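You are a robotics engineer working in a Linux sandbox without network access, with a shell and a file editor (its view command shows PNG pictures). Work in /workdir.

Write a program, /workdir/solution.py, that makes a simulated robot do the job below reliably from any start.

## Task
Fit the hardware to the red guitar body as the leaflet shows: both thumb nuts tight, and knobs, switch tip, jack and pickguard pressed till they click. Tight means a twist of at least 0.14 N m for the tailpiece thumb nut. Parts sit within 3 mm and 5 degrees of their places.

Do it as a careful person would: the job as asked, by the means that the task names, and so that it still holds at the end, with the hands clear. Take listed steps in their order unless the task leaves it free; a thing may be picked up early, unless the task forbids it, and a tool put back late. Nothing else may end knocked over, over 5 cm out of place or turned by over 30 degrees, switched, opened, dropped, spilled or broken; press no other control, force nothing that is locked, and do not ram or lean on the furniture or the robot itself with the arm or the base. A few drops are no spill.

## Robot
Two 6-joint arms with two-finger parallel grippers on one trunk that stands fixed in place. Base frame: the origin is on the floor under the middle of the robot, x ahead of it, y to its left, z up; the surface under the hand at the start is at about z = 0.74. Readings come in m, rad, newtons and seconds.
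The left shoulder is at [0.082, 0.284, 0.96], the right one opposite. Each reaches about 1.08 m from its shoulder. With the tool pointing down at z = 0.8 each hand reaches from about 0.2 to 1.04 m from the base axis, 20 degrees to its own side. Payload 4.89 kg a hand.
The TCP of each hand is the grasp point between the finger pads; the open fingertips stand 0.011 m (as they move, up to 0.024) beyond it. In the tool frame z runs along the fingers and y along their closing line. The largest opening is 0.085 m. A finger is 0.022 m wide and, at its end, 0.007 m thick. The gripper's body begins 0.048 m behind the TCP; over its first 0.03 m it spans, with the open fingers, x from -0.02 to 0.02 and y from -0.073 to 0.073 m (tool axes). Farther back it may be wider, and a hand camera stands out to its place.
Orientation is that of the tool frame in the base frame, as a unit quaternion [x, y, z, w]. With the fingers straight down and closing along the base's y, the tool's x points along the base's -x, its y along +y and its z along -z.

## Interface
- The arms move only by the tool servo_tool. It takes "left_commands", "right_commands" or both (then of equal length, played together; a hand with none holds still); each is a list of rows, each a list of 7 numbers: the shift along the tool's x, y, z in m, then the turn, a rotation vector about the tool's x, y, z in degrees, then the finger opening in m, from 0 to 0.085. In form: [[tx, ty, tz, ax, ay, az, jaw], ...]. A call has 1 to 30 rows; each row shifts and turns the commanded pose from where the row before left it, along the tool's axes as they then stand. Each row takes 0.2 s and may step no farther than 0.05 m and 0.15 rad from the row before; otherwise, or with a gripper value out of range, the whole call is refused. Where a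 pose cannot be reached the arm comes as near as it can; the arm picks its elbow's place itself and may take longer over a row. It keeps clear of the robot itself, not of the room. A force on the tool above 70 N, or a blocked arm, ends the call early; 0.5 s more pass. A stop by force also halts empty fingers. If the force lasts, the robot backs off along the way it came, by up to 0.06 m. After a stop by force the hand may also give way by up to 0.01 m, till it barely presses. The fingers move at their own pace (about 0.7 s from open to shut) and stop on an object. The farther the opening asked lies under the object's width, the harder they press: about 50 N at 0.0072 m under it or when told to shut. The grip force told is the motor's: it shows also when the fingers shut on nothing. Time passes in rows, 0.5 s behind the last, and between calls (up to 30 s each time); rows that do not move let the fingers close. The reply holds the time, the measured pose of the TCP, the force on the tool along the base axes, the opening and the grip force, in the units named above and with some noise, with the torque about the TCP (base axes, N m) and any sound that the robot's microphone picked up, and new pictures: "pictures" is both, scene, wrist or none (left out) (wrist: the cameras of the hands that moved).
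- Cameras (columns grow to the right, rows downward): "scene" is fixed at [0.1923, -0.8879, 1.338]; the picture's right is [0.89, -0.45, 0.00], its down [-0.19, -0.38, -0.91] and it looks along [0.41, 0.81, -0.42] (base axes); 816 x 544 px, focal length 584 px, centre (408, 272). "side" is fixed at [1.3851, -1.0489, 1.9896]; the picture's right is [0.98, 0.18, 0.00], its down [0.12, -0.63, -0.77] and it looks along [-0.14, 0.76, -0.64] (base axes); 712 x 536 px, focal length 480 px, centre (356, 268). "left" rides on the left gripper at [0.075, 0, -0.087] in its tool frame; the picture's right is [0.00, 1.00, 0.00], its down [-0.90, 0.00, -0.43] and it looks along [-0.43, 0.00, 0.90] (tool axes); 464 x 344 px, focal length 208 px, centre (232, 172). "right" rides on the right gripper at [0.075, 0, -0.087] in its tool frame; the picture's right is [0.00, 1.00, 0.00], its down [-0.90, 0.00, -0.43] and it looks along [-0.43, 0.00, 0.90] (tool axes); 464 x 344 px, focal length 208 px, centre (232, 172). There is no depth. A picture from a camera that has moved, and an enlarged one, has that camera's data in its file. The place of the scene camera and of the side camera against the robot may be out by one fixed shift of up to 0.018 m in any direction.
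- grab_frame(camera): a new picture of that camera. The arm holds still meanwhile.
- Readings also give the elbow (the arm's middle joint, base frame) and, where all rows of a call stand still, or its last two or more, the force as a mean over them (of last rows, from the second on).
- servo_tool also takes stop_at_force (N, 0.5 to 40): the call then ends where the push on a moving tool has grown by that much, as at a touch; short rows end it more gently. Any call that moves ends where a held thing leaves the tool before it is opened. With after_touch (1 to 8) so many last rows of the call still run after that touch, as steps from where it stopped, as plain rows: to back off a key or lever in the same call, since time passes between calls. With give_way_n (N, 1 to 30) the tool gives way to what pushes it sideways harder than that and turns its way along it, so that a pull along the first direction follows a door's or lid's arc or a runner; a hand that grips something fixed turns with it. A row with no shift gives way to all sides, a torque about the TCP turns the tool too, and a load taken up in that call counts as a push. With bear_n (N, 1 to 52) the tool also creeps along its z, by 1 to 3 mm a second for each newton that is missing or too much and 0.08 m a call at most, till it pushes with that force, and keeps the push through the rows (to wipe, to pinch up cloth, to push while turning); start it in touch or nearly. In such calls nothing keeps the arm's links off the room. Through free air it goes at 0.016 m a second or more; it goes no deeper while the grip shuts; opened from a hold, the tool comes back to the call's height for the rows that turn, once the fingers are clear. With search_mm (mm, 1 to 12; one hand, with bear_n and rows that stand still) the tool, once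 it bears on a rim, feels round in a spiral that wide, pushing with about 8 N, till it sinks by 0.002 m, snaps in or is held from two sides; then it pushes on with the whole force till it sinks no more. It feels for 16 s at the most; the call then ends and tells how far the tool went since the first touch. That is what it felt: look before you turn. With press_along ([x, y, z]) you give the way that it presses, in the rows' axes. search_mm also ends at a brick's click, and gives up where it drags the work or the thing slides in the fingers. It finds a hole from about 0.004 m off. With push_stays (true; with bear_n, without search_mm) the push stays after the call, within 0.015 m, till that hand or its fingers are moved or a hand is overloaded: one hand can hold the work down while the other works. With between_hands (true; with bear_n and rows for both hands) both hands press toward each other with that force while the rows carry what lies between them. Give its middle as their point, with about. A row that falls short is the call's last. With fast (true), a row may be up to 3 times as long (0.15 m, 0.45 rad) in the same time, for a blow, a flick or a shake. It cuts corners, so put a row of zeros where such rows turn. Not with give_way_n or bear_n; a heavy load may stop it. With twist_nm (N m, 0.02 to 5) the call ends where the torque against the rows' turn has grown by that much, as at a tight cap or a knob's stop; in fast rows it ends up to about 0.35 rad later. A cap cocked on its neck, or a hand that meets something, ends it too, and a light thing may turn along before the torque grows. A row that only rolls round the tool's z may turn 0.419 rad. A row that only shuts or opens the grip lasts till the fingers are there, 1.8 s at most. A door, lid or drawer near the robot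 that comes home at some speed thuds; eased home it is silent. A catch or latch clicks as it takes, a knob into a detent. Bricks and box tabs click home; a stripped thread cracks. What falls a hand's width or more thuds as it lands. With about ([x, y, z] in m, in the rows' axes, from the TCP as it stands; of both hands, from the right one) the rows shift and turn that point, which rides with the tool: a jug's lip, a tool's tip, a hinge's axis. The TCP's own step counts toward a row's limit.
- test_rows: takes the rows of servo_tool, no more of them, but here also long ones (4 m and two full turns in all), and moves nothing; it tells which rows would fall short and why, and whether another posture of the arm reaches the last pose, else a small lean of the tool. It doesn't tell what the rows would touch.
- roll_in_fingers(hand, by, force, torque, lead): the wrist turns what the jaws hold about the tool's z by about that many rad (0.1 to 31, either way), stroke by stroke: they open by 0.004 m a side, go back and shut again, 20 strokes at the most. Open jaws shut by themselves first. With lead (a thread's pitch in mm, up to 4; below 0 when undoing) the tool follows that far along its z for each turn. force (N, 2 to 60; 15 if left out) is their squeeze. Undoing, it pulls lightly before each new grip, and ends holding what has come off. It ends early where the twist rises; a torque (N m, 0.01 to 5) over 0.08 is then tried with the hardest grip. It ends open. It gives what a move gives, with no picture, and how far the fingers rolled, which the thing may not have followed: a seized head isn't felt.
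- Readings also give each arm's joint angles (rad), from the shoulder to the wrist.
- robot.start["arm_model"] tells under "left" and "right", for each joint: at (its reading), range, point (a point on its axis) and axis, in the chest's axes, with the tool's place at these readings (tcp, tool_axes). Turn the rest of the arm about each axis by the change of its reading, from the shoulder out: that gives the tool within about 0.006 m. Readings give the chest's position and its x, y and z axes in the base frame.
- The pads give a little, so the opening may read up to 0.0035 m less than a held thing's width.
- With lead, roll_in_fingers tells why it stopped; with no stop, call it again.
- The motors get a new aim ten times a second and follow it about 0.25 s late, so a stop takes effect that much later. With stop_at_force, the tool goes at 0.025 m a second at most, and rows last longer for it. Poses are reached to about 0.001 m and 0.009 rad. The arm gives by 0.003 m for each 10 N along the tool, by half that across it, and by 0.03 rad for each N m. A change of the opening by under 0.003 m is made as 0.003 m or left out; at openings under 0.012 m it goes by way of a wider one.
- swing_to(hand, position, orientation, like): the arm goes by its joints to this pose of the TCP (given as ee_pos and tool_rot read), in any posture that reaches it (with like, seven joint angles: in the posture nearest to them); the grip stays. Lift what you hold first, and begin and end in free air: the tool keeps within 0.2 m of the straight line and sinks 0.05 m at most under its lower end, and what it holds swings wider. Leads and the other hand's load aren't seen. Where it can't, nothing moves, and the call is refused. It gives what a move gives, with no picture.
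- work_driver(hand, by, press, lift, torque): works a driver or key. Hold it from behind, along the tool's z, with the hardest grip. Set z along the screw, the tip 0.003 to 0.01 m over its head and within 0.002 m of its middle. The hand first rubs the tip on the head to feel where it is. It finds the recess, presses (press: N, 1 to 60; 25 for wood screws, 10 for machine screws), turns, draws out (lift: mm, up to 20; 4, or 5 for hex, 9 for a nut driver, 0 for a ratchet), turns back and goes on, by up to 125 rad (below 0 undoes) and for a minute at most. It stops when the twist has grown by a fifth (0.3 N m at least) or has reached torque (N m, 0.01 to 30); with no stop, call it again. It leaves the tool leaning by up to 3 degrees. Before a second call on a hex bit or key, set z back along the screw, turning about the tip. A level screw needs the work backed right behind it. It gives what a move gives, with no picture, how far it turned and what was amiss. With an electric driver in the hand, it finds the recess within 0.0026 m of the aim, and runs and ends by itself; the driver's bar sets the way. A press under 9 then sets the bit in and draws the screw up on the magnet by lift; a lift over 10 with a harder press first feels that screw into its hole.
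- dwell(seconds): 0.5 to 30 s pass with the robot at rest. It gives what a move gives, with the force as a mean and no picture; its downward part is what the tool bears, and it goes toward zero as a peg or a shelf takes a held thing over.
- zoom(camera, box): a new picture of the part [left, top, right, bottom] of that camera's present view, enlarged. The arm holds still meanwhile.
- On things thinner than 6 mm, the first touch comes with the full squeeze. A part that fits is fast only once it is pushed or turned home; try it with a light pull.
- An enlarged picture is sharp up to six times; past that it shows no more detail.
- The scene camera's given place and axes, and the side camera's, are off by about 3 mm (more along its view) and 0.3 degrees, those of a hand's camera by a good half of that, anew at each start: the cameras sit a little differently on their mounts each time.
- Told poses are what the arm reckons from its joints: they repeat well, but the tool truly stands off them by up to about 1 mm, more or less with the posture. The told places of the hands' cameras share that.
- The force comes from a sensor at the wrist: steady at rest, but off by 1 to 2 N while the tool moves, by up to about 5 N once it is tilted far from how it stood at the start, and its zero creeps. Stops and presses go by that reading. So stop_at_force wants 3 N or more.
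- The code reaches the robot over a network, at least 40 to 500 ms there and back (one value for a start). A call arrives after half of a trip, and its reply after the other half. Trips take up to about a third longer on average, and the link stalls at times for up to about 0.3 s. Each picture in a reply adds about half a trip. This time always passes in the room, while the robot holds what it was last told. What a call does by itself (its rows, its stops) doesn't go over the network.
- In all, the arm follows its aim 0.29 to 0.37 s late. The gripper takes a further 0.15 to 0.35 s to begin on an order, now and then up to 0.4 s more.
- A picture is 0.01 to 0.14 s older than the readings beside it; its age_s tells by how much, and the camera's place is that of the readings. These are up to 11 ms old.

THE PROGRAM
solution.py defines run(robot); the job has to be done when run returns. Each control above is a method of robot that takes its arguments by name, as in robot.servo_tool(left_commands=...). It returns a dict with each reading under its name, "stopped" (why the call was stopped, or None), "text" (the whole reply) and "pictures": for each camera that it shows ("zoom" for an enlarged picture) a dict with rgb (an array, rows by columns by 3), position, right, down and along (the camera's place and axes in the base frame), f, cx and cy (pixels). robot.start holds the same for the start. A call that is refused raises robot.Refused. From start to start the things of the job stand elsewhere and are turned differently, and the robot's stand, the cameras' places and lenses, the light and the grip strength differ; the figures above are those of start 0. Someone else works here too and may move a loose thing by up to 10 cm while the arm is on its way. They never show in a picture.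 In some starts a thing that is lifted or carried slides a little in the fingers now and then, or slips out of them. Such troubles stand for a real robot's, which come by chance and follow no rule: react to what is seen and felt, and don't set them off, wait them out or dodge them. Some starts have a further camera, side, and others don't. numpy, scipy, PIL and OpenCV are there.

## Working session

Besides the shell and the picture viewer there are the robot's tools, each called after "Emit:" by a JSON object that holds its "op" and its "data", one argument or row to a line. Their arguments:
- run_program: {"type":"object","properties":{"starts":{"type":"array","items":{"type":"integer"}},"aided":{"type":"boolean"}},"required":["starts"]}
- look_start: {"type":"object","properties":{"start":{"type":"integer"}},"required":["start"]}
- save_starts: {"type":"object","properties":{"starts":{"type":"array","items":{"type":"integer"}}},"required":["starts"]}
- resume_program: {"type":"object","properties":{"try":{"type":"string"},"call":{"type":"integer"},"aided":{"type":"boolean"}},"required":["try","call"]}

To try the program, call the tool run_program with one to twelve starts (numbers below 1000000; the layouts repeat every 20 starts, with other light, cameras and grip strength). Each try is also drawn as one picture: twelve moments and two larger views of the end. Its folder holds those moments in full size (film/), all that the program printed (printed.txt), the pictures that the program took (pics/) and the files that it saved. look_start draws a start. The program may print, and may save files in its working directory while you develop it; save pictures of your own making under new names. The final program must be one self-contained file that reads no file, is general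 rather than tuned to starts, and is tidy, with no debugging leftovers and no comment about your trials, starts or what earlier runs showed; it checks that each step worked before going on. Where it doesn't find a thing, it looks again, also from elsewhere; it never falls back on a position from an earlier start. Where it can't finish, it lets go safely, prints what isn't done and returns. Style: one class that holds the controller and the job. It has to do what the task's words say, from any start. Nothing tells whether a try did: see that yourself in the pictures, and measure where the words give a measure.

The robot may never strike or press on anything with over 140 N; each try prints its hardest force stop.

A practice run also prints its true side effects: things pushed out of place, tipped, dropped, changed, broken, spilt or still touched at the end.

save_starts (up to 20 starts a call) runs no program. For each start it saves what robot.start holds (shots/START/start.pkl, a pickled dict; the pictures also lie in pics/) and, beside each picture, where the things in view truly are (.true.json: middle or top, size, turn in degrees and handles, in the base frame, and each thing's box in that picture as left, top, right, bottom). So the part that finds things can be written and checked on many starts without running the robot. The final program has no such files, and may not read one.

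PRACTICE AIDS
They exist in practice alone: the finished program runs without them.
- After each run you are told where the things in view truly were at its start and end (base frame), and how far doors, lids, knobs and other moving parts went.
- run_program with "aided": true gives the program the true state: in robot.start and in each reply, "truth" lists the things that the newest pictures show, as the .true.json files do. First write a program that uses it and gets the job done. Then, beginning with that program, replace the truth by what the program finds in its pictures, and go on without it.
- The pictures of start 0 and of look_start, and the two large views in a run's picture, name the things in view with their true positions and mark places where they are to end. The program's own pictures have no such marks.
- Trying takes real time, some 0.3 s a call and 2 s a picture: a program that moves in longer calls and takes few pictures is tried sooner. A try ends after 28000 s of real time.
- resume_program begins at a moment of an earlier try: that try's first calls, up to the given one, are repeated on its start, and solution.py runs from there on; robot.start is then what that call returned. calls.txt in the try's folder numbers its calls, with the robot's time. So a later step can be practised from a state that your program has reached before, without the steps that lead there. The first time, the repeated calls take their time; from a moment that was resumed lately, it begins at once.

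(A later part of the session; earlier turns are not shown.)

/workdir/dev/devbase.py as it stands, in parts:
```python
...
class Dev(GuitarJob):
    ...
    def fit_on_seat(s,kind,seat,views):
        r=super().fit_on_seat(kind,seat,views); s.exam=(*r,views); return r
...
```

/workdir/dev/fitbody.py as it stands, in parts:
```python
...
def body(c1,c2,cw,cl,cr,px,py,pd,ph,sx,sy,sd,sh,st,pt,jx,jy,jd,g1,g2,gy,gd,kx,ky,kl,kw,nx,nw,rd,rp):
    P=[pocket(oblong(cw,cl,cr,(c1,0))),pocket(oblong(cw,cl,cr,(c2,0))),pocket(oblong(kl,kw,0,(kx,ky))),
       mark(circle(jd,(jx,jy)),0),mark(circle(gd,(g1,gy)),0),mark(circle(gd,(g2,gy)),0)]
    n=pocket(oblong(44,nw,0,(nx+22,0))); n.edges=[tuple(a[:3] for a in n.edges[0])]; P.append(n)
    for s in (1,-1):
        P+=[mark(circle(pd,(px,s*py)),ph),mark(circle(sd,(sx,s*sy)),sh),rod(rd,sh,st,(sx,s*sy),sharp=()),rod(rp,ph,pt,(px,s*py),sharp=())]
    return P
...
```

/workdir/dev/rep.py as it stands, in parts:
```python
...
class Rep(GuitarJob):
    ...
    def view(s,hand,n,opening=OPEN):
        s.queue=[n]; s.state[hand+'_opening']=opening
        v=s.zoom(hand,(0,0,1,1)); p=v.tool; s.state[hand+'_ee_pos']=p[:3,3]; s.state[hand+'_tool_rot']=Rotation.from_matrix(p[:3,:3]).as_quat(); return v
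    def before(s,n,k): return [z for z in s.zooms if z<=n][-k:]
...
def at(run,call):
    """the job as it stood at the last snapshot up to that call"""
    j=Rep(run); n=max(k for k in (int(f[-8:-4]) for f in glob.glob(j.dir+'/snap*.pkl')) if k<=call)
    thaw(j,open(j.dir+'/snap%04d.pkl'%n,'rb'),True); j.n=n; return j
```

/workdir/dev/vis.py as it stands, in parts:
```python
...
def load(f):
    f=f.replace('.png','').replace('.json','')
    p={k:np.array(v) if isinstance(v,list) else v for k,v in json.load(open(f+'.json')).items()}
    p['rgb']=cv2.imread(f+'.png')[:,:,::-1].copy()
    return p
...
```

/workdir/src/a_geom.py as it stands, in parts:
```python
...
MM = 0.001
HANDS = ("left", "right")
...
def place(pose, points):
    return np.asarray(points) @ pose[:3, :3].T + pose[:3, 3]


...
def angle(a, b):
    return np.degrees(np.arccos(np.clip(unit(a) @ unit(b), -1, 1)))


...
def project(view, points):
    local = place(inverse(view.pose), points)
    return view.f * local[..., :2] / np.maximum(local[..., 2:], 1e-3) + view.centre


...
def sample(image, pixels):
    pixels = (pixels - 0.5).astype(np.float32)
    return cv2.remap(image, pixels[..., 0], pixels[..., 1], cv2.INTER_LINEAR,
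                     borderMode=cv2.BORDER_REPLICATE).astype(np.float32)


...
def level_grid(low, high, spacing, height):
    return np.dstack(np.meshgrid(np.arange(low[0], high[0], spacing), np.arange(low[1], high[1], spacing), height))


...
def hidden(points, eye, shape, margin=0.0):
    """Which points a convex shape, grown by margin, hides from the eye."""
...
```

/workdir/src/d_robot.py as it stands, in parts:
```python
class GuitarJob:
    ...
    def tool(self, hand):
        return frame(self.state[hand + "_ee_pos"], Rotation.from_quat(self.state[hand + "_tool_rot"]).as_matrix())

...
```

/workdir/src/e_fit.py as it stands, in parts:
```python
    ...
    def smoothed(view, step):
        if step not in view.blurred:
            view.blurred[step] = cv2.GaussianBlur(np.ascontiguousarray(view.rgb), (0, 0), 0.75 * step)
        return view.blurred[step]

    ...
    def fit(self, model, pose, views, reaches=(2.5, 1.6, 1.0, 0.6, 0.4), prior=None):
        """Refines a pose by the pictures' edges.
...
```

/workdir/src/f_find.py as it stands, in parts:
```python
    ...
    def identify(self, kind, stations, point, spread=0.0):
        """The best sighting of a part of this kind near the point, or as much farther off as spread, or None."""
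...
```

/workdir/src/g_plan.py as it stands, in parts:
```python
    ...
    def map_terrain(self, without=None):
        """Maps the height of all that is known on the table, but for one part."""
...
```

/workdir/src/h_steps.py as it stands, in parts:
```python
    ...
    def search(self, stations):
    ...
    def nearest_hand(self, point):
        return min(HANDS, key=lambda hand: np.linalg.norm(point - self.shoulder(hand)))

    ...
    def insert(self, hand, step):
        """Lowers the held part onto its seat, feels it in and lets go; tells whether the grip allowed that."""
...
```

```bash
cd /workdir && sed -n 270,530p src/h_steps.py; cat src/i_job.py src/z_run.py
```

```text
    def make_room(self, part, step):
        """Picks up one of the other parts that hem this one in."""
        outline = cKDTree(place(part.pose, part.kind.corners))
        for other in self.loose:
            gap = outline.query(place(other.pose, other.kind.skin))[0].min()
            if other is not part and other.kind.grips and gap < 0.03:
                plan = self.plan(other, step, self.inspect(other))
                if plan:
                    self.pick(other, plan)
                    return
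        raise RuntimeError(f"no way found to get at the {part.kind.name}")

    def pass_over(self, giver, step):
        """Gives the held part to the other hand, low over the board; tells whether there was a way to."""
        held, taker = self.held[giver], OTHER[giver]
        spots = self.landing_spots(giver, self.tool(giver)[:3, 3], step)
        plan = self.passing(giver, step, inverse(held.pose), held.width, spots)
        held.tries += 1
        if plan is None:
            return False
        self.detours += 1
        self.travel(giver, plan.pose @ inverse(held.pose), 6 * MM)
        self.measure_held(giver)
        try:
            pose = self.measure_offered(giver, plan)
            held.pose = inverse(self.tool(giver)) @ pose
            if self.hands_clash(inverse(held.pose), held.width, plan.grip, plan.spread, 0.5 * MM):
                raise RuntimeError(f"the {held.kind.name} has slid in the fingers")
            self.grasp(taker, held.kind, pose, plan)
            self.let_go(giver)
        finally:
            idle = giver if self.held[taker] else taker
            self.withdraw(idle, 0.08, 0.02)
            self.park(idle)
        self.measure_held(taker)
        return True

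    def measure_offered(self, giver, plan):
        """The pose of the part in the giver's fingers, as the other hand sees it in coming up."""
        held, taker = self.held[giver], OTHER[giver]
        kind, pose, views = held.kind, self.tool(giver) @ held.pose, []
        self.jaw[taker] = min(plan.spread + 0.012, OPEN)
        self.travel(taker, pose @ plan.grip @ frame((0, 0, -0.12)))
        for shift in TAKER_LOOKS:
            self.settle(taker, pose @ plan.grip @ frame(shift))
            views.append(self.zoom_on(taker, place(pose, kind.corners), 12 * MM))
            views[-1].blockers += self.hand_shapes(giver, self.tool(giver))
        seeds = [self.tool(giver) @ slid for slid in self.slides(held, (0, 6, -6), (0, 6), (0, 10, -10))]
        share, pose = self.best_fit(kind.model, seeds, views, (6, 4, 2.5, 1.6, 1, 0.6, 0.4))
        if share < 0.45:
            raise RuntimeError(f"the {kind.name} is not to be seen in the other hand")
        return pose

    @staticmethod
    def slides(held, sideways, outward, leans):
        """The poses that the held part takes in sliding between the pads by these millimetres and degrees."""
        pads = frame((0, 0, fingertip_reach(held.width) - 4 * MM))
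        return [pads @ frame((x * MM, 0, z * MM), turn("y", lean)) @ inverse(pads) @ held.pose
                for x, z, lean in itertools.product(sideways, outward, leans)]

    def withdraw(self, hand, distance=0.035, pace=7 * MM):
        """Draws the empty fingers back along the tool."""
        goal = shifted(self.tool(hand), -distance * self.tool(hand)[:3, 2])
        for _ in range(2):
            if not self.servo(hand, self.line(self.tool(hand), goal, pace))["stopped"]:
                break

    def let_go(self, hand):
        """Opens the fingers just enough and draws them back."""
        self.ease_off(hand)
        self.set_jaw(hand, max(self.held[hand].width, self.opening(hand)) + 6 * MM)
        self.held[hand] = None
        self.withdraw(hand)

    def is_empty(self, hand):
        held = self.held[hand]
        return self.opening(hand) < 3 * MM if held.width > THIN else held.gone

    def measure_held(self, hand):
        """Finds how the part sits in the fingers; tells whether it has slid since it was last seen."""
        held, tool = self.held[hand], self.tool(hand)
        if self.is_empty(hand):
            raise RuntimeError(f"the {held.kind.name} slipped out of the fingers")
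        if held.width < THIN:
            return False
        model = held.kind.model
        view = self.zoom_on(hand, place(tool @ held.pose, held.kind.corners), 9 * MM)
        back = inverse(view.tool)
        view.pose, view.blockers = back @ view.pose, [moved(back, shape) for shape in view.blockers]
        reaches = (1.6, 1, 0.6, 0.4, 0.3)
        share, pose = self.best_fit(model, [held.pose], [view], reaches, (0.8, 0.4, 0.5, 1, 1.5, 1))
        if share < max(held.share - 0.07, 0.65):
            seeds = self.slides(held, (0, 3, -3, 6, -6), (0, 4), (0, 8, -8, 18, -18))
            slid = self.best_fit(model, seeds, [view], reaches, (2, 0.5, 1.5, 2, 6, 2))
            if slid[0] > share + 0.05 + 15 * np.linalg.norm(slid[1][:3, 3] - pose[:3, 3]):
                share, pose = slid
        change = np.linalg.norm(place(pose, held.kind.corners) - place(held.pose, held.kind.corners), axis=1).max()
        held.pose, held.share = pose, share
        return change > 1.2 * MM

    def set_down(self, hand, step):
        """Sets the held part on the board, as nearly upright as the grip allows."""
        held = self.held[hand]
        self.map_terrain()
        self.detours, step.placed = self.detours + 1, None
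        for _ in range(3):
            pose = self.landing_for(hand, step)
            above = shifted(pose, 0.012 * UP) @ inverse(held.pose)
            self.travel(hand, above, 6 * MM)
            self.settle(hand, above)
            if not self.measure_held(hand):
                break
        goal = pose @ inverse(held.pose)
        gap = self.height_over(self.terrain.ground, pose[None], held.kind.skin)[0]
        if self.feel(hand, shifted(goal, -2 * MM * UP) if gap < 0.8 * MM else goal, 4):
            if self.missed(hand, goal) > 7 * MM:
                self.bumped(hand)
            self.servo(hand, [shifted(self.tool(hand), 0.3 * MM * UP)], rest=1)
        pose = self.tool(hand) @ held.pose
        self.let_go(hand)
        self.note(held.kind, pose)

    def landing_for(self, hand, step):
        """The pose in which to let the held part go."""
        held = self.held[hand]
        grip = inverse(held.pose)
        now = self.tool(hand) @ held.pose
        spots = self.landing_spots(hand, now[:3, 3], step)
        for lying in {"aside": (), "lying": (True, False)}.get(held.aim, (False, True))[:1 + held.kind.round]:
            cost, attitude = self.attitudes(held.kind, grip[None], [held.width], lying)
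            pose = self.landing(hand, held.kind, spots, attitude[0], grip, held.width) if np.isfinite(cost[0]) else None
            if pose is not None:
                return pose
        attitude = self.as_it_lies(held.kind, now)
        pose = self.landing(hand, held.kind, spots, attitude, grip, held.width)
        if pose is None:
            pose = self.landing(hand, held.kind, spots, attitude, grip, held.width, 0.02)
        if pose is None:
            raise RuntimeError(f"no place found to set the {held.kind.name} down")
        return pose

    # ------------------------------------------------------------ seating the parts

    def line_up(self, hand, step):
        """Holds the part just over its seat; returns its seated pose, or None if this grip can't seat it."""
        held, kind = self.held[hand], step.kind
        self.map_terrain()
        for _ in range(4):
            seating = self.seating(hand, step, inverse(held.pose), held.width)
            if seating is None:
                return None
            seat = self.seat_of(step) @ seating.turn
            above = shifted(self.body @ seat, (kind.entry + 10) * MM * UP) @ inverse(held.pose)
            self.travel(hand, above, 6 * MM)
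            step.placed, step.hand, step.fast = seat, hand, False
            self.settle(hand, above)
            self.locate_body(hand, (self.body @ seat)[:3, 3])
            if not self.measure_held(hand):
                self.settle(hand, shifted(self.body @ seat, (kind.entry + 3) * MM * UP) @ inverse(held.pose))
                return self.body @ seat
        raise RuntimeError(f"the {kind.name} keeps sliding in the fingers")

    def insert(self, hand, step):
        """Lowers the held part onto its seat, feels it in and lets go; tells whether the grip allowed that."""
        held, kind = self.held[hand], step.kind
        held.tries += 1
        seat = self.line_up(hand, step)
        if seat is None:
            return False
        goal = seat @ inverse(held.pose)
        for force in (6,) if kind.screws else (6, 12):
            self.feel(hand, shifted(goal, -4 * MM * UP), force)
            entered = self.tool(hand)[2, 3] - goal[2, 3] < kind.entry / 2 * MM
            if self.is_empty(hand):
                raise RuntimeError(f"the {kind.name} slipped out of the fingers")
            if entered:
                break
        if kind.screws:
            step.fast = self.screw_down(hand)
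        elif not entered:
            self.bear_down(hand, 20 if kind.clicks else 10, search_mm=3)
        for force in (20, 45):
            if kind.clicks and not step.fast:
                self.bear_down(hand, force)
        self.let_go(hand)
        return True

    def screw_down(self, hand):
        """Turns the nut between the fingers; tells whether it came tight."""
        for _ in range(5):
            reply = self.call("roll_in_fingers", hand=hand, by=12, force=15, torque=NUT_TORQUE, lead=1.0)
            self.jaw[hand] = self.opening(hand)
            if "rose to the torque" in reply["text"]:
                return True
        return False

    def reach_down(self, hand, point, opening, tilts):
        """Brings the fingertips to just above a point and returns the tool's pose for them to be there."""
        self.use(hand)
        self.map_terrain()
        self.jaw[hand] = opening
        heading = heading_of(point - self.shoulder(hand))
        axes = [pointing_down(heading + yaw, tilt) for tilt in tilts for yaw in (0, 30, -30, 60, -60, 90, -90)]
        tools = np.array([frame(point - fingertip_reach(opening) * one[:, 2], one) for one in axes])
        rooms = self.room(tools, opening)
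        for tool, room in zip(tools, rooms):
            if room > min(0, rooms.max()) - 0.5 * MM and self.can_reach(hand, tool):
                self.travel(hand, shifted(tool, 0.022 * UP), 6 * MM)
                self.settle(hand, shifted(tool, 0.012 * UP))
                return tool
        raise RuntimeError(f"the {hand} hand cannot get at that place")

    def press(self, hand, point):
        """Pushes down on a point with the shut fingers."""
        tool = self.reach_down(hand, point, 0.0, (0, 10, 20))
        self.feel(hand, shifted(tool, -4 * MM * UP), 5)
        self.bear_down(hand, 52)
        self.withdraw(hand)

    def tighten(self, hand, point, jammed):
        """Takes hold of a nut on its stud and screws it down, first backing it off if it has jammed."""
        self.feel(hand, self.reach_down(hand, point - 2 * MM * UP, 0.031, (0,)), 5)
        if jammed:
            self.call("roll_in_fingers", hand=hand, by=-6, force=30, torque=2 * NUT_TORQUE, lead=-1.0)
        tight = self.screw_down(hand)
        self.set_jaw(hand, 0.031)
        self.withdraw(hand)
        return tight

    def among_fittings(self, step, views):
        return self.covered(views, self.body, [*self.assembly(without=step).solids.values(), self.slab])

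    def fit_on_seat(self, kind, seat, views):
        """The best (share, pose) for a part that sits on this seat, or has stuck on its way in."""
        reaches = (2.5, 1.5, 1, 0.6, 0.4)
        best = self.best_fit(kind.model, [seat], views, reaches, (2, 2, 1, 0.5, 0.5, 3))
        stuck = [shifted(seat, rise * MM * UP) for rise in np.arange(-1.5, kind.entry + 3, 1.5)]
        foot = frame(kind.corners[:, 2].min() * UP)
        cocked = [shifted(seat @ foot @ frame(rotation=spin(turn("z", around)[:, 0] * lean)) @ inverse(foot), rise * UP)
                  for around, lean, rise in itertools.product(range(0, 360, 45), (0.2, 0.5), (3 * MM, kind.entry * MM))]
        for seeds, spreads, enough in ((stuck, (3, 3, 3, 3, 3, 3), 1), (cocked, (5, 5, 5, 10, 10, 10), 0.5)):
            if best[0] < enough:
                share, pose = self.best_fit(kind.model, seeds, views, reaches, spreads)
                best = (share, pose) if share > best[0] + 0.03 else best
        return best

    def examine(self, step):
        """Looks at a seat and returns the pose of the part on it, in the body's axes, or None."""
        kind = step.kind
        views = self.look_round(step.hand, (self.body @ step.placed)[:3, 3], 0.075, kind.radius + 0.005)
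        self.refit_body(self.covered(views[::2], self.body @ step.placed, kind.model.solids.values()), without=step)
        views = self.among_fittings(step, views[1::2])
        share, pose = self.fit_on_seat(kind, self.body @ step.placed, views)
        return inverse(self.body) @ pose if share > 0.45 and self.has_colour(kind, pose, views) else None

    # ------------------------------------------------------------ the job

    def offsets(self, step, pose):
        """How far a pose lies from the step's seat: sideways, upward and in degrees."""
        seat = self.seat_of(step)
        shift = pose[:3, 3] - seat[:3, 3]
        turned = [seat[:3, :3] @ same for same in step.kind.turns]
        if step.kind.round:
            lean = min(angle(pose[:3, 2], one[:, 2]) for one in turned)
        else:
            lean = min(np.degrees(np.linalg.norm(rotvec(one.T @ pose[:3, :3]))) for one in turned)
        return np.linalg.norm(shift[:2]), shift[2], lean

    def sits_right(self, step, pose):
        aside, above, lean = self.offsets(step, pose)
        return aside < 2 * MM and above < 1.8 * MM and lean < 4.5

    def drive_home(self, step, pose):
        """Screws a nut down, or presses a part till it clicks."""
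        if step.kind.screws:
            step.fast = self.tighten(step.hand, pose[:3, 3], jammed=step.fast)
            return
        for point in step.kind.press_points:
            self.press(step.hand, place(pose, point))
            if step.fast:
                return

    def finish(self, step):
        """Checks what lies on the step's seat and drives it home; a part that sits badly is noted as loose."""
        kind = step.kind
        for tries_left in (3, 2, 1, 0):
            pose = self.examine(step)
            if pose is None:
                self.lose(kind, (self.body @ step.placed)[:3, 3])
                step.placed = None
                raise RuntimeError(f"the {kind.name} is not on its seat")
            aside, above, lean = self.offsets(step, pose)
            step.fast |= not kind.screws and (not kind.clicks or (tries_left < 2 and above < 0.7 * MM))
            if step.fast and self.sits_right(step, pose):
                step.fitted = pose
                return
            entered = aside < 2.5 * MM and lean < 12 and above < (kind.entry - 2.5 * kind.clicks) * MM
            if not (tries_left and entered and (kind.clicks or kind.screws)):
                break
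            self.drive_home(step, self.body @ pose)
        step.placed = None
        self.note(kind, self.body @ pose)
        raise RuntimeError(f"the {kind.name} does not sit right")

    def holder(self):
        return next((hand for hand in HANDS if self.held[hand]), None)

    def advance(self, step):
        """Takes the step's part one move on: into the fingers, the other hand, onto the board or onto its seat."""
        hand = self.holder()
        if self.body_doubted:
            self.look_for_body(hand or HANDS[0])
        elif hand:
            held = self.held[hand]
            onward = {"seat": self.insert, "pass": self.pass_over}.get(held.aim)
            if not (onward and held.tries < 2 and onward(hand, step)):
                self.set_down(hand, step)
        elif step.placed is not None:
            self.finish(step)
        else:
            part = self.choose_part(step)
            plan = self.plan(part, step, self.inspect(part))
            if plan and (self.tries_at(part) % 6 < 5 or self.on_body(part.pose[:3, 3])):
                self.pick(part, plan)
            elif not self.push(part):
                self.make_room(part, step)
        return step.fitted is not None

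    def recover(self):
        """After trouble: notes a part that has left the fingers, and gets the hands into free air."""
        for hand in HANDS:
            held, tool = self.held[hand], self.tool(hand)
            if held:
                self.set_jaw(hand, 0.0)
                if self.is_empty(hand):
                    self.held[hand] = None
                    self.lose(held.kind, tool[:3, 3])
            if self.room_on_way(hand, tool[None])[0] < 0.015:
                self.servo(hand, self.line(tool, shifted(tool, 0.03 * UP), 6 * MM), rest=1)

    def persist(self, action, *arguments):
        """Repeats an action, recovering from its troubles, till it tells that it is done or hope is gone."""
        troubles = self.vain_searches = self.detours = 0
        while troubles + self.detours < 24 and self.vain_searches < 5:
            try:
                if action(*arguments):
                    return True
            except TROUBLES as trouble:
                troubles += 1
                self.report(trouble)
                with contextlib.suppress(*TROUBLES):
                    self.recover()
        return False

    @staticmethod
    def report(trouble):
        print(f"Trying again: {trouble}.")

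    def open_steps(self):
        return [step for step in self.steps if step.fitted is None]

    def fit_all(self):
        return all(self.persist(self.advance, step) for step in self.open_steps())

    def review(self):
        """Looks the guitar over, half by half, and reopens each step whose part is no longer in its place."""
        if self.body_doubted:
            self.look_for_body(HANDS[0])
        for side in (1, -1):
            middle = place(self.body, (0.068 * side - 0.012, -0.025, 0))
            views = self.look_round(self.nearest_hand(middle), middle, 0.085)
            self.refit_body(views)
            for step in self.steps:
                if step.fitted is not None and (step.seat[0, 3] + 0.012) * side > 0 and not self.is_there(step, views):
                    step.placed, step.fitted = step.fitted, None
        return True

    def is_there(self, step, views):
        share, pose = self.fit_on_seat(step.kind, self.body @ step.fitted, self.among_fittings(step, views))
        return step.fast and share > 0.5 and self.sits_right(step, inverse(self.body) @ pose)

    def stand_clear(self):
        """Sets down what is still held and takes both hands out of the way."""
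        if self.holder():
            self.set_down(self.holder(), self.open_steps()[0])
        for hand in HANDS:
            self.park(hand)
        return True

    def work(self):
        if self.take_bearings():
            for reviews_left in (2, 1, 0):
                if self.open_steps() and self.fit_all() and reviews_left:
                    self.persist(self.review)
            self.persist(self.stand_clear)
        undone = ", ".join(step.kind.name for step in self.open_steps())
        print(f"Not fitted: {undone}." if undone else "All the hardware is fitted.")


def run(robot):
    GuitarJob(robot).work()
```

```bash
cd /workdir && cat /tmp/sh.py; cat dev/rep.py; cat dev/lg.sh; cat dev/devbase.py; cat dev/x2.py dev/y5.py
```

```text
import sys,glob; sys.path.insert(0,'/workdir/dev')
from vis import *
run=sys.argv[1]; cols=int(sys.argv[2]); sc=float(sys.argv[3]); ims=[];lab=[]
d=glob.glob('/workdir/runs/'+run+'*')[0]
zooms=[int(l.split()[0]) for l in open(d+'/calls.txt') if l.split()[-1]=='zoom']
import os
files=dict(zip(zooms,sorted(glob.glob(d+'/pics/*_zoom.png'),key=lambda f:int(os.path.basename(f).split('_')[0]))))
for a in sys.argv[4:]:
    if a[0]=='z': f=files[max(z for z in zooms if z<=int(a[1:]))]
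    else: f=glob.glob(d+'/o%04d*'%int(a))[0]
    im=cv2.imread(f)[...,::-1]; ims.append(cv2.resize(im,(696,516),interpolation=cv2.INTER_CUBIC)); lab.append(a)
sheet(ims,cols,'/workdir/view/a.png',sc,lab)
"""offline replay of recorded runs"""
import sys,glob,os,pickle,json,re,time
sys.path.insert(0,'/workdir/dev')
exec(''.join(open(f).read() for f in sorted(glob.glob('/workdir/src/[a-y]_*.py'))))
from vis import load, sheet
np.set_printoptions(precision=1,suppress=True,linewidth=200)
def P(T): return '%s %s'%((T[:3,3]*1e3).round(1),np.degrees(rotvec(T[:3,:3])).round(1))
_K=[]
_cat=catalogue
def catalogue():
    if not _K: _K.append(_cat())
    return _K[0]
class Rob: Refused=KeyError
class Rep(GuitarJob):
    def __init__(s,run):
        s.dir=glob.glob('/workdir/runs/'+run+'*')[0]; s.start=int(s.dir.split('start')[1]); r=Rob()
        r.start=pickle.load(open(s.dir+'/start.pkl' if os.path.exists(s.dir+'/start.pkl') else f'/workdir/shots/{s.start}/start.pkl','rb'))
        super().__init__(r)
        s.zooms=[int(l.split()[0]) for l in open(s.dir+'/calls.txt') if l.split()[-1]=='zoom']
        fs=sorted(glob.glob(s.dir+'/pics/*_zoom.png'),key=lambda f:int(os.path.basename(f).split('_')[0]))
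        s.files=dict(zip(s.zooms,fs)); s.queue=[]
    def truth(s):
        out=[]
        for f in [g for k in range(s.start%20,1000,20) for g in glob.glob(f'/workdir/shots/{k}/pics/*.true.json')]:
            d=json.load(open(f)); d=d if isinstance(d,list) else d['things']
            for t in d:
                if not any(t['name']==u['name'] and t.get('centre')==u.get('centre') for u in out): out.append(t)
        return out
    def call(s,control,**a):
        assert control=='zoom'
        return {'pictures':{'zoom':load(s.files[s.queue.pop(0)])}}
    def view(s,hand,n,opening=OPEN):
        s.queue=[n]; s.state[hand+'_opening']=opening
        v=s.zoom(hand,(0,0,1,1)); p=v.tool; s.state[hand+'_ee_pos']=p[:3,3]; s.state[hand+'_tool_rot']=Rotation.from_matrix(p[:3,:3]).as_quat(); return v
    def before(s,n,k): return [z for z in s.zooms if z<=n][-k:]
    def restore(s,n):
        d=pickle.load(open(s.dir+'/snap%04d.pkl'%n,'rb')); thaw(s,d)
def overlay(job,view,model,pose,scale=1.5,col=(0,255,0),im=None):
    if im is None: im=cv2.resize(view.rgb,None,fx=scale,fy=scale,interpolation=cv2.INTER_CUBIC)
    for u in project(view,place(pose,model.points[job.edges_in(view,model,pose)])): cv2.circle(im,(int((u[0]*scale-.5)*16),int((u[1]*scale-.5)*16)),10,col,-1,cv2.LINE_AA,4)
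    return im

NAMES={'black pickup':'black','cream pickup':'cream','bridge':'saddle','tailpiece':'stop tail','thumb nut':'nut','jack':'jack','control plate':'plate','knob':'knob','switch tip':'tip','pickguard':'guard','patch plug':'plug'}
def bearings(j):
    z=j.zooms; views=[]
    for k,h in enumerate(HANDS):
        j.view(h,z[3*k]); j.queue=list(z[3*k:3*k+2]); assert j.calibrate(h); views.append(j.view(h,z[3*k+2]))
    assert j.find_body(views)
    j.find_bench(views); return views
def survey_views(j,hand,end):
    ns=j.before(end,24); return [[j.view(hand,n) for n in ns[6*k:6*k+6]] for k in range(4)]
def ortho(j,views,x0,x1,y0,y1,z,res=0.0006):
    xs=np.arange(x1,x0,-res); ys=np.arange(y1,y0,-res)
    X=np.stack([*np.meshgrid(xs,ys,indexing='ij'),np.full((len(xs),len(ys)),z)],-1); im=np.zeros((len(xs),len(ys),3),np.uint8)
    for v in views:
        px=project(v,X); m=((px>0)&(px<v.rgb.shape[1::-1])).all(2); im[m]=sample(v.rgb,px)[m]
    return im,(lambda p:(int(round((y1-p[1])/res)),int(round((x1-p[0])/res))))
import pickle as _pickle
_src=open('/workdir/dev/devbase.py').read(); exec(_src[_src.index('KEEP='):_src.index('class Dev')])
def at(run,call):
    """the job as it stood at the last snapshot up to that call"""
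    j=Rep(run); n=max(k for k in (int(f[-8:-4]) for f in glob.glob(j.dir+'/snap*.pkl')) if k<=call)
    thaw(j,open(j.dir+'/snap%04d.pkl'%n,'rb'),True); j.n=n; return j
#!/bin/bash
# lg.sh run from to
grep -v "head pan" runs/$1/log.txt | awk -v a=$2 -v b=$3 '{n=substr($1,2)+0; if ($1 !~ /^\[/ || (n>=a && n<=b)) print}' | sed -e 's/stopped in row [0-9]* (\(left\|right\) hand): //' -e 's/servo_tool //' -e 's/tool went since the first touch//' | cut -c1-${4:-230}


# ======================= development only
import time as _time, pickle as _pickle, traceback as _tb, resource as _res
np.set_printoptions(precision=1, suppress=True, linewidth=200)
NAMES={'black pickup':'black','cream pickup':'cream','bridge':'saddle','tailpiece':'stop tail','thumb nut':'nut','jack':'jack','control plate':'plate','knob':'knob','switch tip':'tip','pickguard':'guard','patch plug':'plug'}
def P(T): return '%s %s'%((T[:3,3]*1e3).round(1),np.degrees(rotvec(T[:3,:3])).round(1))
def overlay(job,name,view,model,pose,scale=1.5):
    im=cv2.resize(view.rgb,None,fx=scale,fy=scale,interpolation=cv2.INTER_CUBIC)
    if pose is not None:
      for u in project(view,place(pose,model.points[job.edges_in(view,model,pose)])): cv2.circle(im,(int((u[0]*scale-.5)*16),int((u[1]*scale-.5)*16)),10,(0,255,0),-1,cv2.LINE_AA,4)
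    cv2.imwrite('o%04d_%s.jpg'%(job.calls,name.replace(' ','_')),im[...,::-1])
KEEP='balance jaw held mount lens correction steps sightings loose mistaken tried_grips body bench clutter calibrated body_doubted lost scans stale vain_searches calls'.split()
def freeze(s,f):
    class Pk(_pickle.Pickler):
        def persistent_id(p,o): return o.name if isinstance(o,SimpleNamespace) and hasattr(o,'drawing') else None
    Pk(f).dump({**{k:getattr(s,k) for k in KEEP},'state':{k:v for k,v in s.state.items() if k!='pictures'}})
def thaw(s,f,state=False):
    class Up(_pickle.Unpickler):
        def persistent_load(p,n): return s.kinds[n]
    d=Up(f).load(); st=d.pop('state'); d.pop('failed_grips',0); s.__dict__.update(d)
    if state: s.state.update(st)
    s.map_ground(); s.map_terrain()
class Dev(GuitarJob):
    calls=0; goal=None; best=None
    def __init__(s,robot):
        s.logf=open('log.txt','w'); super().__init__(robot); _pickle.dump(dict(robot.start),open('start.pkl','wb'))
    def log(s,*a): print('[%d %.0fs]'%(s.calls,s.state['clock']),*a,file=s.logf,flush=True)
    def F(s,h): return 'F %s w %.1f'%(np.array(s.state[h+'_force']),s.opening(h)*1e3)
    def truth(s,kind,point):
        T=[t for t in s.state.get('truth',[]) if NAMES[kind.name] in t['name'] and 'size' in t]
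        if not T: return ''
        t=min(T,key=lambda t:np.linalg.norm(t['centre']-point)); return '| truth d %s tilt %s'%((point-t['centre'])*1e3,t['tilt'])
    def call(s,control,**a):
        r=super().call(control,**a); s.calls+=1
        extra=[l for l in r['text'].split('\n') if l and not l.startswith(('left','right','clock','chest','pictures','stopped: None','head pan','stops so far'))]
        txt=' | '.join(extra).replace('; the commanded pose is now the measured one','')
        if control!='zoom' and (extra or r['stopped']) and not (len(extra)==1 and 'changed by as much as was asked' in txt): s.log('  >',control,txt[:600])
        return r
    def report(s,t):
        s.log('TROUBLE',t)
        if type(t) is not RuntimeError: s.log('BUG',_tb.format_exc())
    def zoom(s,*a): s.last_view=super().zoom(*a); return s.last_view
    def look_round(s,*a): s.last_views=super().look_round(*a); return s.last_views
    def agreement(s,*a): s.last=super().agreement(*a); return s.last
    def best_fit(s,model,seeds,views,*a): s.best=(*super().best_fit(model,seeds,views,*a),views); return s.best[:2]
    def identify(s,*a): s.seen=super().identify(*a); return s.seen
    def note_insert(s,h,what):
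        if s.goal is not None: s.log('   ',what,(s.tool(h)[:3,3]-s.goal[:3,3])*1e3,s.F(h))
    def line_up(s,h,step):
        seat=super().line_up(h,step)
        if seat is not None: s.goal=seat@inverse(s.held[h].pose); s.note_insert(h,'over')
        return seat
    def reach_down(s,*a):
        s.goal=super().reach_down(*a); return s.goal
    def feel(s,h,*a):
        r=super().feel(h,*a); s.note_insert(h,'felt'); return r
    def bear_down(s,h,f,**o):
        super().bear_down(h,f,**o); s.note_insert(h,'searched' if o else 'pressed')
    def let_go(s,h):
        s.ease_off(h); a=s.tool(h); F=s.F(h); s.set_jaw(h,max(s.held[h].width,s.opening(h))+6*MM); s.log('    let go',F,'sprang',(s.tool(h)-a)[:3,3]*1e3); s.held[h]=None; s.withdraw(h)
    def screw_down(s,h):
        r=super().screw_down(h); s.note_insert(h,'screwed'); return r
    def advance(s,step):
        s.goal=None
        with open('snap%04d.pkl'%s.calls,'wb') as f: freeze(s,f)
        return super().advance(step)
    def calibrate(s,h):
        r=super().calibrate(h); s.log('calibrate',h,r,P(s.correction[h])); return r
    def find_large(s,kind,*a):
        r=super().find_large(kind,*a); s.log(kind.name,'%.2f'%r[0],P(r[1]),[(150/b).round() for b in s.balance.values()]); return r
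    def survey(s):
        t=_time.process_time(); h=sorted(s.stale); super().survey()
        s.log('SURVEY',h,'%.0fs'%(_time.process_time()-t),'; '.join('%s %s t%.0f %.2f/%.2f'%(p.kind.name,(p.pose[:3,3]*1e3).round(),angle(p.pose[:3,2],UP),p.share,p.rating) for p in s.loose if p.kind.grips and s.side_of(p.pose[:3,3]) in h),'| plugs',sum(not p.kind.grips for p in s.loose),'| missing',[k.name for k in s.kinds.values() if k.grips and s.missing(k)])
        s.map_terrain(); cv2.imwrite('o%04d_map.png'%s.calls,(np.clip((s.terrain.near[0:900,150:1450]-0.738)/0.06,0,1)*255).astype(np.uint8))
    def inspect(s,part):
        s.seen=s.last_views=None; was=part.pose
        try: return super().inspect(part)
        finally:
            if s.last_views:
                one=s.seen; p=part.pose if part.pose is not was else None
                if p is not None: s.log('inspect',part.kind.name,(p[:3,3]*1e3),'tilt %.1f'%angle(p[:3,2],UP),'share %.2f rating %.2f'%(one.share,one.rating) if one else '',s.truth(part.kind,p[:3,3]))
                else: s.log('inspect',part.kind.name,part.pose[:3,3]*1e3,'NONE','%.2f %.2f'%(one.share,one.rating) if one else '',s.truth(part.kind,part.pose[:3,3]))
                overlay(s,'insp_'+part.kind.name,s.last_views[1],part.kind.model,p)
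    def measure_offered(s,g,plan):
        s.best=None; held=s.held[g]; was=s.tool(g)@held.pose
        try: return super().measure_offered(g,plan)
        finally:
            if s.best:
                sh,pose,views=s.best; s.log('  offered %.2f'%sh,P(inverse(was)@pose),'at',pose[:3,3]*1e3,'taker in hand',P(inverse(plan.grip)),'leans %.0f %.0f'%tuple(angle(s.tool(h)[:3,2],-UP) for h in HANDS)); overlay(s,'offer_'+held.kind.name,views[2],held.kind.model,pose)
    def plan(s,part,step,h=None):
        t=_time.process_time(); p=super().plan(part,step,h)
        if p is None: s.log('plan NONE'); return p
        T=part.pose@p.approach
        s.log('plan',p.aim,p.hand,'cost %.1f lean %.0f grip lean %.0f width %.1f spread %.1f'%(p.cost,angle(T[:3,2],-UP),angle(p.grip[:3,2],-UP),p.width*1e3,p.spread*1e3),'in hand',P(inverse(p.grip)),'t %.0f'%(_time.process_time()-t)); return p
    def plan_push(s,part):
        r=super().plan_push(part)
        if r: s.log('PUSH',r[0],'lean %.0f'%angle(r[1][:3,2],-UP),r[1][:3,3]*1e3,r[2]*1e3)
        else: s.log('PUSH NONE')
        return r
    def set_jaw(s,h,o):
        super().set_jaw(h,o); s.shut=s.opening(h) if o==0 else getattr(s,'shut',0)
    def grasp(s,h,kind,pose,plan):
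        s.shut=-1e-3
        s.log('  last look %.2f'%s.last[0]); s.goal=None
        try: super().grasp(h,kind,pose,plan)
        except RuntimeError: s.log('  missed',s.F(h),'shut at %.1f'%(s.shut*1e3)); raise
    def pick(s,part,plan):
        s.last_view=None
        try: super().pick(part,plan)
        except RuntimeError:
            if s.last_view: s.log('last look %.2f'%s.last[0],s.F(plan.hand)); overlay(s,'last_'+part.kind.name,s.last_view,part.kind.model,part.pose)
            raise
    def measure_held(s,h):
        old=s.held[h].pose; r=super().measure_held(h); held=s.held[h]; d=(held.pose[:3,3]-old[:3,3])*1e3
        s.log('  held %.2f'%held.share,'SLID' if r else '',d,np.degrees(rotvec(held.pose[:3,:3]@old[:3,:3].T)),'w %.1f'%(s.opening(h)*1e3))
        if held.width>THIN: overlay(s,'held_'+held.kind.name,s.last_view,held.kind.model,held.pose)
        return r
    def refit_body(s,views,without=None):
        b=s.body
        try: super().refit_body(views,without)
        finally: s.log('  body %.2f'%s.best[0],P(inverse(b)@s.body))
    def set_down(s,h,step):
        s.goal=None; super().set_down(h,step); p=s.sightings[-1]; s.log('set down',p.pose[:3,3]*1e3,'tilt %.0f'%angle(p.pose[:3,2],UP),'lean %.0f'%angle(s.tool(h)[:3,2],-UP))
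    def fit_on_seat(s,kind,seat,views):
        r=super().fit_on_seat(kind,seat,views); s.exam=(*r,views); return r
    def examine(s,step):
        r=super().examine(step); sh,pose,views=s.exam; a,u,l=s.offsets(step,inverse(s.body)@pose)
        s.log('EXAM',step.kind.name,'ok' if r is not None else 'NONE','share %.2f aside %.1f above %.1f lean %.1f'%(sh,a*1e3,u*1e3,l),'fast' if step.fast else '',s.truth(step.kind,pose[:3,3])); overlay(s,'exam_'+step.kind.name,views[1],step.kind.model,pose); return r
    def is_there(s,step,views):
        r=super().is_there(step,views); s.log('REVIEW',step.kind.name,'%.2f'%s.exam[0],np.array(s.offsets(step,inverse(s.body)@s.exam[1]))*[1e3,1e3,1],'' if r else 'REOPENED'); return r
def drive(j,work):
    try: work()
    except Exception as e:
        j.log(_tb.format_exc()); print('END',repr(e)[:200])
    print('fitted',sum(s.fitted is not None for s in j.steps),'cpu %.0f'%_time.process_time(),'MB',_res.getrusage(0).ru_maxrss//1000)
def resumed(robot,run,snap):
    """the job of an earlier try, at one of its snapshots"""
    class Proxy:
        def __getattr__(p,n): return getattr(robot,n)
    r=Proxy(); d='/workdir/runs/'+run; r.start=_pickle.load(open(d+'/start.pkl','rb'))
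    j=Dev(r); thaw(j,open(d+'/snap%04d.pkl'%snap,'rb'),True); j.state.update({k:v for k,v in robot.start.items() if k!='pictures'}); return j
def run(robot):
    j=Dev(robot); drive(j,j.work)
RUN,STEPS='023_start218',[7]
def run(robot):
    import glob
    T={int(l.split()[0]):float(l.split()[1]) for l in open('/workdir/runs/'+RUN+'/calls.txt') if l[0].isdigit()}
    n=min((int(f[-8:-4]) for f in glob.glob('/workdir/runs/'+RUN+'/snap*.pkl')),key=lambda k:abs(T[k]-robot.start['clock']))
    j=resumed(robot,RUN,n); j.log('resumed',n)
    def work():
        for k in STEPS: j.persist(j.advance,j.steps[k])
        for h in HANDS: j.park(h)
    drive(j,work)
```

```bash
cd /workdir && dev/lg.sh 028_start232 195 420 170 | head -150
```

```text
[198 278s]     over [-0.4  0.  12.5] F [0.1 0.3 0.2] w 12.7
[199 282s]     felt [-0.1  0.   0.1] F [0.6 0.  0.9] w 12.7
[200 284s]     let go F [0.6 0.  0.9] w 12.7 sprang [0.  0.1 0. ]
[210 292s]   body 0.74 [-0.4 -0.2 -0.2] [0.  0.1 0.1]
[210 292s] EXAM bridge ok share 0.71 aside 0.3 above 0.5 lean 0.6  | truth d [0.  0.4 1.2] tilt 0
[222 308s] inspect tailpiece [685.1 262.  754.9] tilt 0.6 share 0.56 rating 0.28 | truth d [0.1 0.  0.9] tilt 0
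[222 308s] plan seat left cost 1.6 lean 1 grip lean 0 width 17.6 spread 32.0 in hand [-0.   0.  18.5] [  -0. -180.   -0.] t 0
[225 316s]   last look 0.79
[237 337s]   held 0.66  [0.4 0.3 0. ] [ 0.3 -0.3 -0.5] w 18.0
[238 340s]   > the held thing left the tool
[238 340s] TROUBLE the left hand was stopped: the held thing left the tool; the commanded pose is now the measured one
[267 352s] SURVEY ['left'] 27s thumb nut [759. 372. 754.] t5 0.67/0.44; thumb nut [606. 318. 754.] t0 0.49/0.25 | plugs 7 | missing ['tailpiece', 'thumb nut', 'knob']
[267 352s] TROUBLE no tailpiece is in sight
[324 406s] SURVEY ['left', 'right'] 67s control plate [ 905. -330.  761.] t6 0.78/0.57; jack [ 563. -253.  763.] t0 0.74/0.56; switch tip [ 839. -425.  747.] t76 0.79/0.4
[337 455s] inspect tailpiece [730.3 109.1 795.3] tilt 92.6 share 0.53 rating 0.12 | truth d [ 0.3  0.1 -0.7] tilt 90
[337 455s] plan pass left cost 13.2 lean 30 grip lean 90 width 11.0 spread 25.0 in hand [ 0.  -0.  23.8] [  29.6 -110.4  110.4] t 14
[340 476s]   last look 0.45
[352 498s]   held 0.59  [-0.2  0.3 -0.2] [ 0.7 -0.1 -0.8] w 10.9
[354 503s]   held 0.62  [-0.3 -0.2  0.4] [-0.4 -0.1  0.8] w 10.9
[370 531s]   offered 0.70 [-1.4  0.   2.3] [-0.5  1.1 -0.3] at [712.9 220.4 832.9] taker in hand [20.   0.  18.5] [  -0. -180.   -0.] leans 44 46
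[370 531s]   last look 0.23
[381 552s]     let go F [1.3 2.8 1.4] w 10.9 sprang [ 0.   0.  -0.2]
[385 559s]   held 0.85  [-0.1 -0.   0.6] [ 0.2  0.2 -0.2] w 18.0
[392 569s]   body 0.82 [ 0.4 -0.6  0.2] [-0. -0.  0.]
[393 569s]   held 0.86  [ 0.1 -0.   0.4] [ 0.2 -0.7  0. ] w 18.0
[397 575s]     over [-0.   0.3 21.3] F [-0.1  0.2 -1. ] w 18.0
[398 581s]     felt [-0.1  0.2  0.3] F [0.1 0.2 1.4] w 18.0
[399 583s]     let go F [0.1 0.2 1.4] w 18.0 sprang [-0.1  0.1  0.1]
[409 592s]   body 0.78 [ 0.8 -0.5  0.2] [-0.  0.  0.]
[409 592s] EXAM tailpiece ok share 0.69 aside 0.4 above -1.0 lean 0.5  | truth d [-1.  -0.5  0.2] tilt 180
[416 605s] inspect thumb nut [605.4 318.1 755. ] tilt 0.6 share 0.66 rating 0.40 | truth d [0.4 0.1 1. ] tilt 0
[416 605s] plan seat left cost 1.1 lean 1 grip lean 0 width 21.0 spread 35.0 in hand [ 0.   0.  19.4] [  -0. -180.   -0.] t 0
[419 609s]   last look 0.65
```

```bash
cd /workdir && python3 /tmp/sh.py 028_start232 2 1.3 z237 z385 z352 z370
```

```text
(no output)
```

View /workdir/view/a.png

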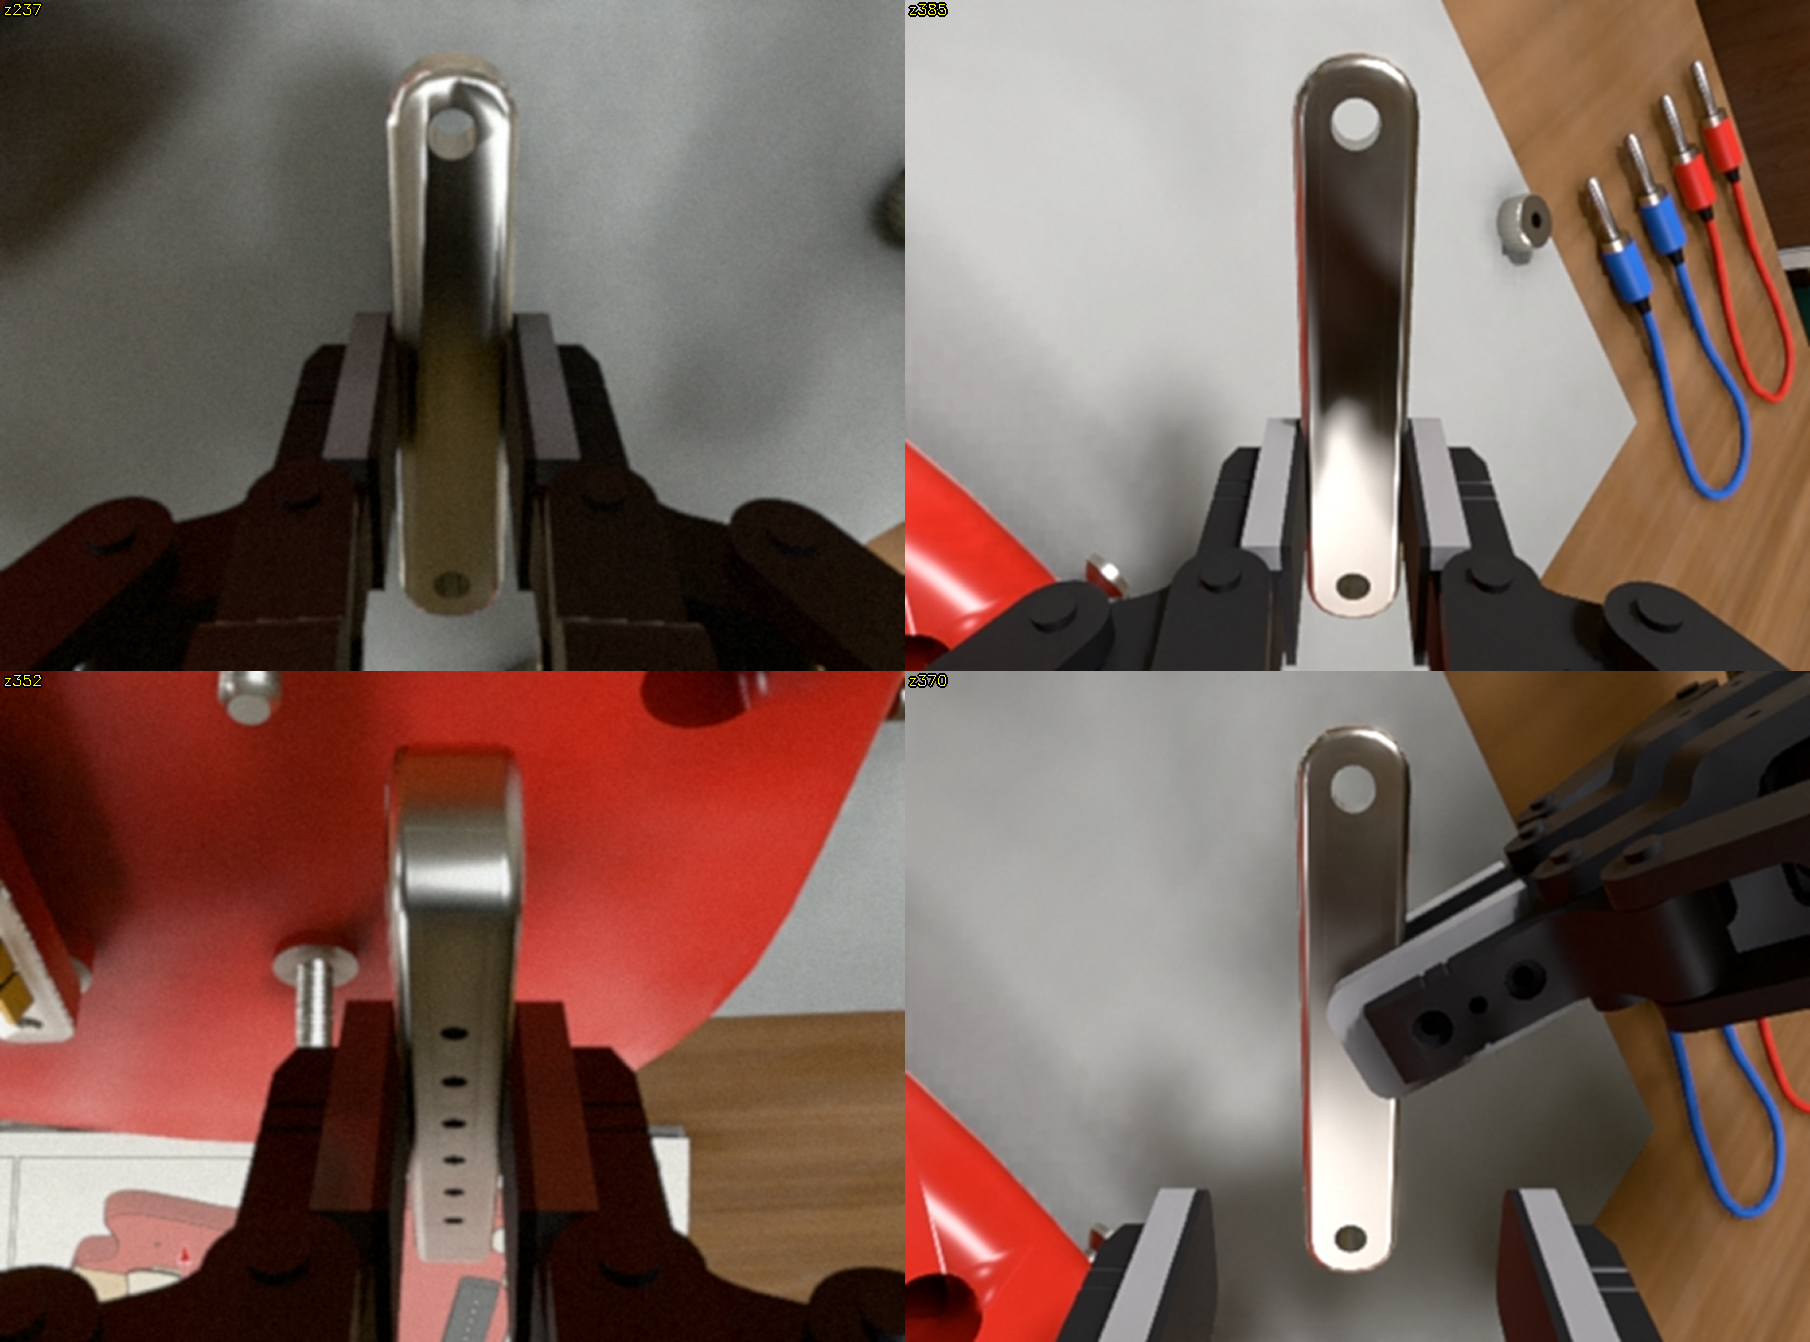

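```bash
cd /workdir && ls runs | tr '\n' ' ' && cat > dev/t_face.py <<'EOF'
import sys; sys.path.insert(0,'/workdir/dev')
from rep import *
def profile(j,kind,pose,view):
    grid=level_grid((-0.034,-0.0062),(0.0341,0.00621),0.0004,0.0057)[:, ::5]   # rows y, cols x
    pts=place(pose,grid); eye=view.pose[:3,3]
    hid=np.zeros(pts.shape[:2],bool)
    for s in view.blockers: hid|=hidden(pts.reshape(-1,3),eye,s,0.5*MM).reshape(hid.shape)
    px=project(view,pts); hid|=~((px>0)&(px<view.rgb.shape[1::-1])).all(2)
    rgb=sample(j.smoothed(view,1),px)
    return rgb,~hid.any(0),angle(pose[:3,2],eye-pose[:3,3])
out=[]
for d in sorted(glob.glob('/workdir/runs/0[12]*')):
    run=os.path.basename(d)
    if not os.path.exists(d+'/log.txt') or not glob.glob(d+'/snap*.pkl') or not os.path.exists(d+'/calls.txt'): continue
    log=open(d+'/log.txt').read()
    if 'resumed' in log[:300]: continue
    try:
        lines=[l for l in log.split('\n') if 'inspect tailpiece' in l or 'EXAM tailpiece' in l]
        for l in lines:
            n=int(l[1:].split()[0])
            if 'NONE' in l: continue
            j=at(run,n); kind=j.kinds['tailpiece']
            def V(z):
                pic=load(j.files[z]); best=None
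                h='left' if 'left' in json.dumps(json.load(open(j.files[z].replace('.png','.json')))) else None
                return h
            if 'inspect' in l:
                pos=np.array([float(x) for x in re.search(r'\[([-\d. ]+)\] tilt',l).group(1).split()])*MM
                hand=j.nearest_hand(pos); views=[j.view(hand,z) for z in j.before(n,3)]
                j.map_terrain(without=min([p for p in j.loose if p.kind is kind],key=lambda p:np.linalg.norm(p.pose[:3,3]-pos)))
                seen=j.identify(kind,[[v] for v in views],pos)
                if not seen: print(run,n,'none'); continue
                pose=j.fit(kind.model,seen.pose,views,(1,.6,.4)); what='insp'
            else:
                st=j.steps[3]; views=[j.view(st.hand,z) for z in j.before(n,6)[1::2]]
                pose=j.fit_on_seat(kind,j.body@st.placed,views)[1]; what='exam'
            for v in views: out.append((run,n,what,l.split('tilt')[-1],*profile(j,kind,pose,v)))
        for f in sorted(glob.glob(d+'/snap*.pkl')):
            n=int(f[-8:-4])
            if not lines or not int(lines[0][1:].split()[0])<=n<=int(lines[-1][1:].split()[0]): continue
            j=at(run,n)
            for h in HANDS:
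                held=j.held[h]
                if held and held.kind.name=='tailpiece':
                    v=j.view(h,j.before(n,1)[0],held.width)
                    out.append((run,n,'held','?',*profile(j,held.kind,v.tool@held.pose,v)))
    except Exception as e: print(run,'ERR',repr(e)[:100])
pickle.dump(out,open('/tmp/face.pkl','wb')); print(len(out))
EOF
OMP_NUM_THREADS=1 timeout 570 python3 dev/t_face.py
```

```text
002_start5 003_start5 004_start0 005_start0 006_start0 006_start19 007_start21 007_start22 007_start23 007_start24 007_start25 007_start26 007_start28 007_start34 007_start35 007_start36 007_start37 007_start38 008_start40 008_start47 008_start50 008_start51 009_start7 010_start107 011_start100 011_start101 011_start102 011_start103 011_start104 011_start105 011_start106 011_start108 011_start109 011_start110 011_start111 011_start112 013_start123 013_start128 013_start130 013_start136 013_start138 013_start139 014_start140 014_start142 014_start145 014_start151 014_start153 014_start155 014_start157 014_start158 015_start140 016_start140 017_start157 018_start163 018_start164 018_start166 018_start167 018_start169 018_start171 018_start172 018_start177 019_start183 019_start184 019_start187 019_start189 019_start192 019_start197 020_start189 021_start189 022_start189 023_start200 023_start202 023_start205 023_start208 023_start210 023_start214 023_start216 023_start218 026_start218 027_start218 028_start221 028_start223 028_start224 028_start226 028_start227 028_start229 028_start231 028_start232 028_start223 ERR ValueError('min() iterable argument is empty')
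028_start229 ERR ValueError('min() iterable argument is empty')
028_start232 ERR ValueError('min() iterable argument is empty')
208
```

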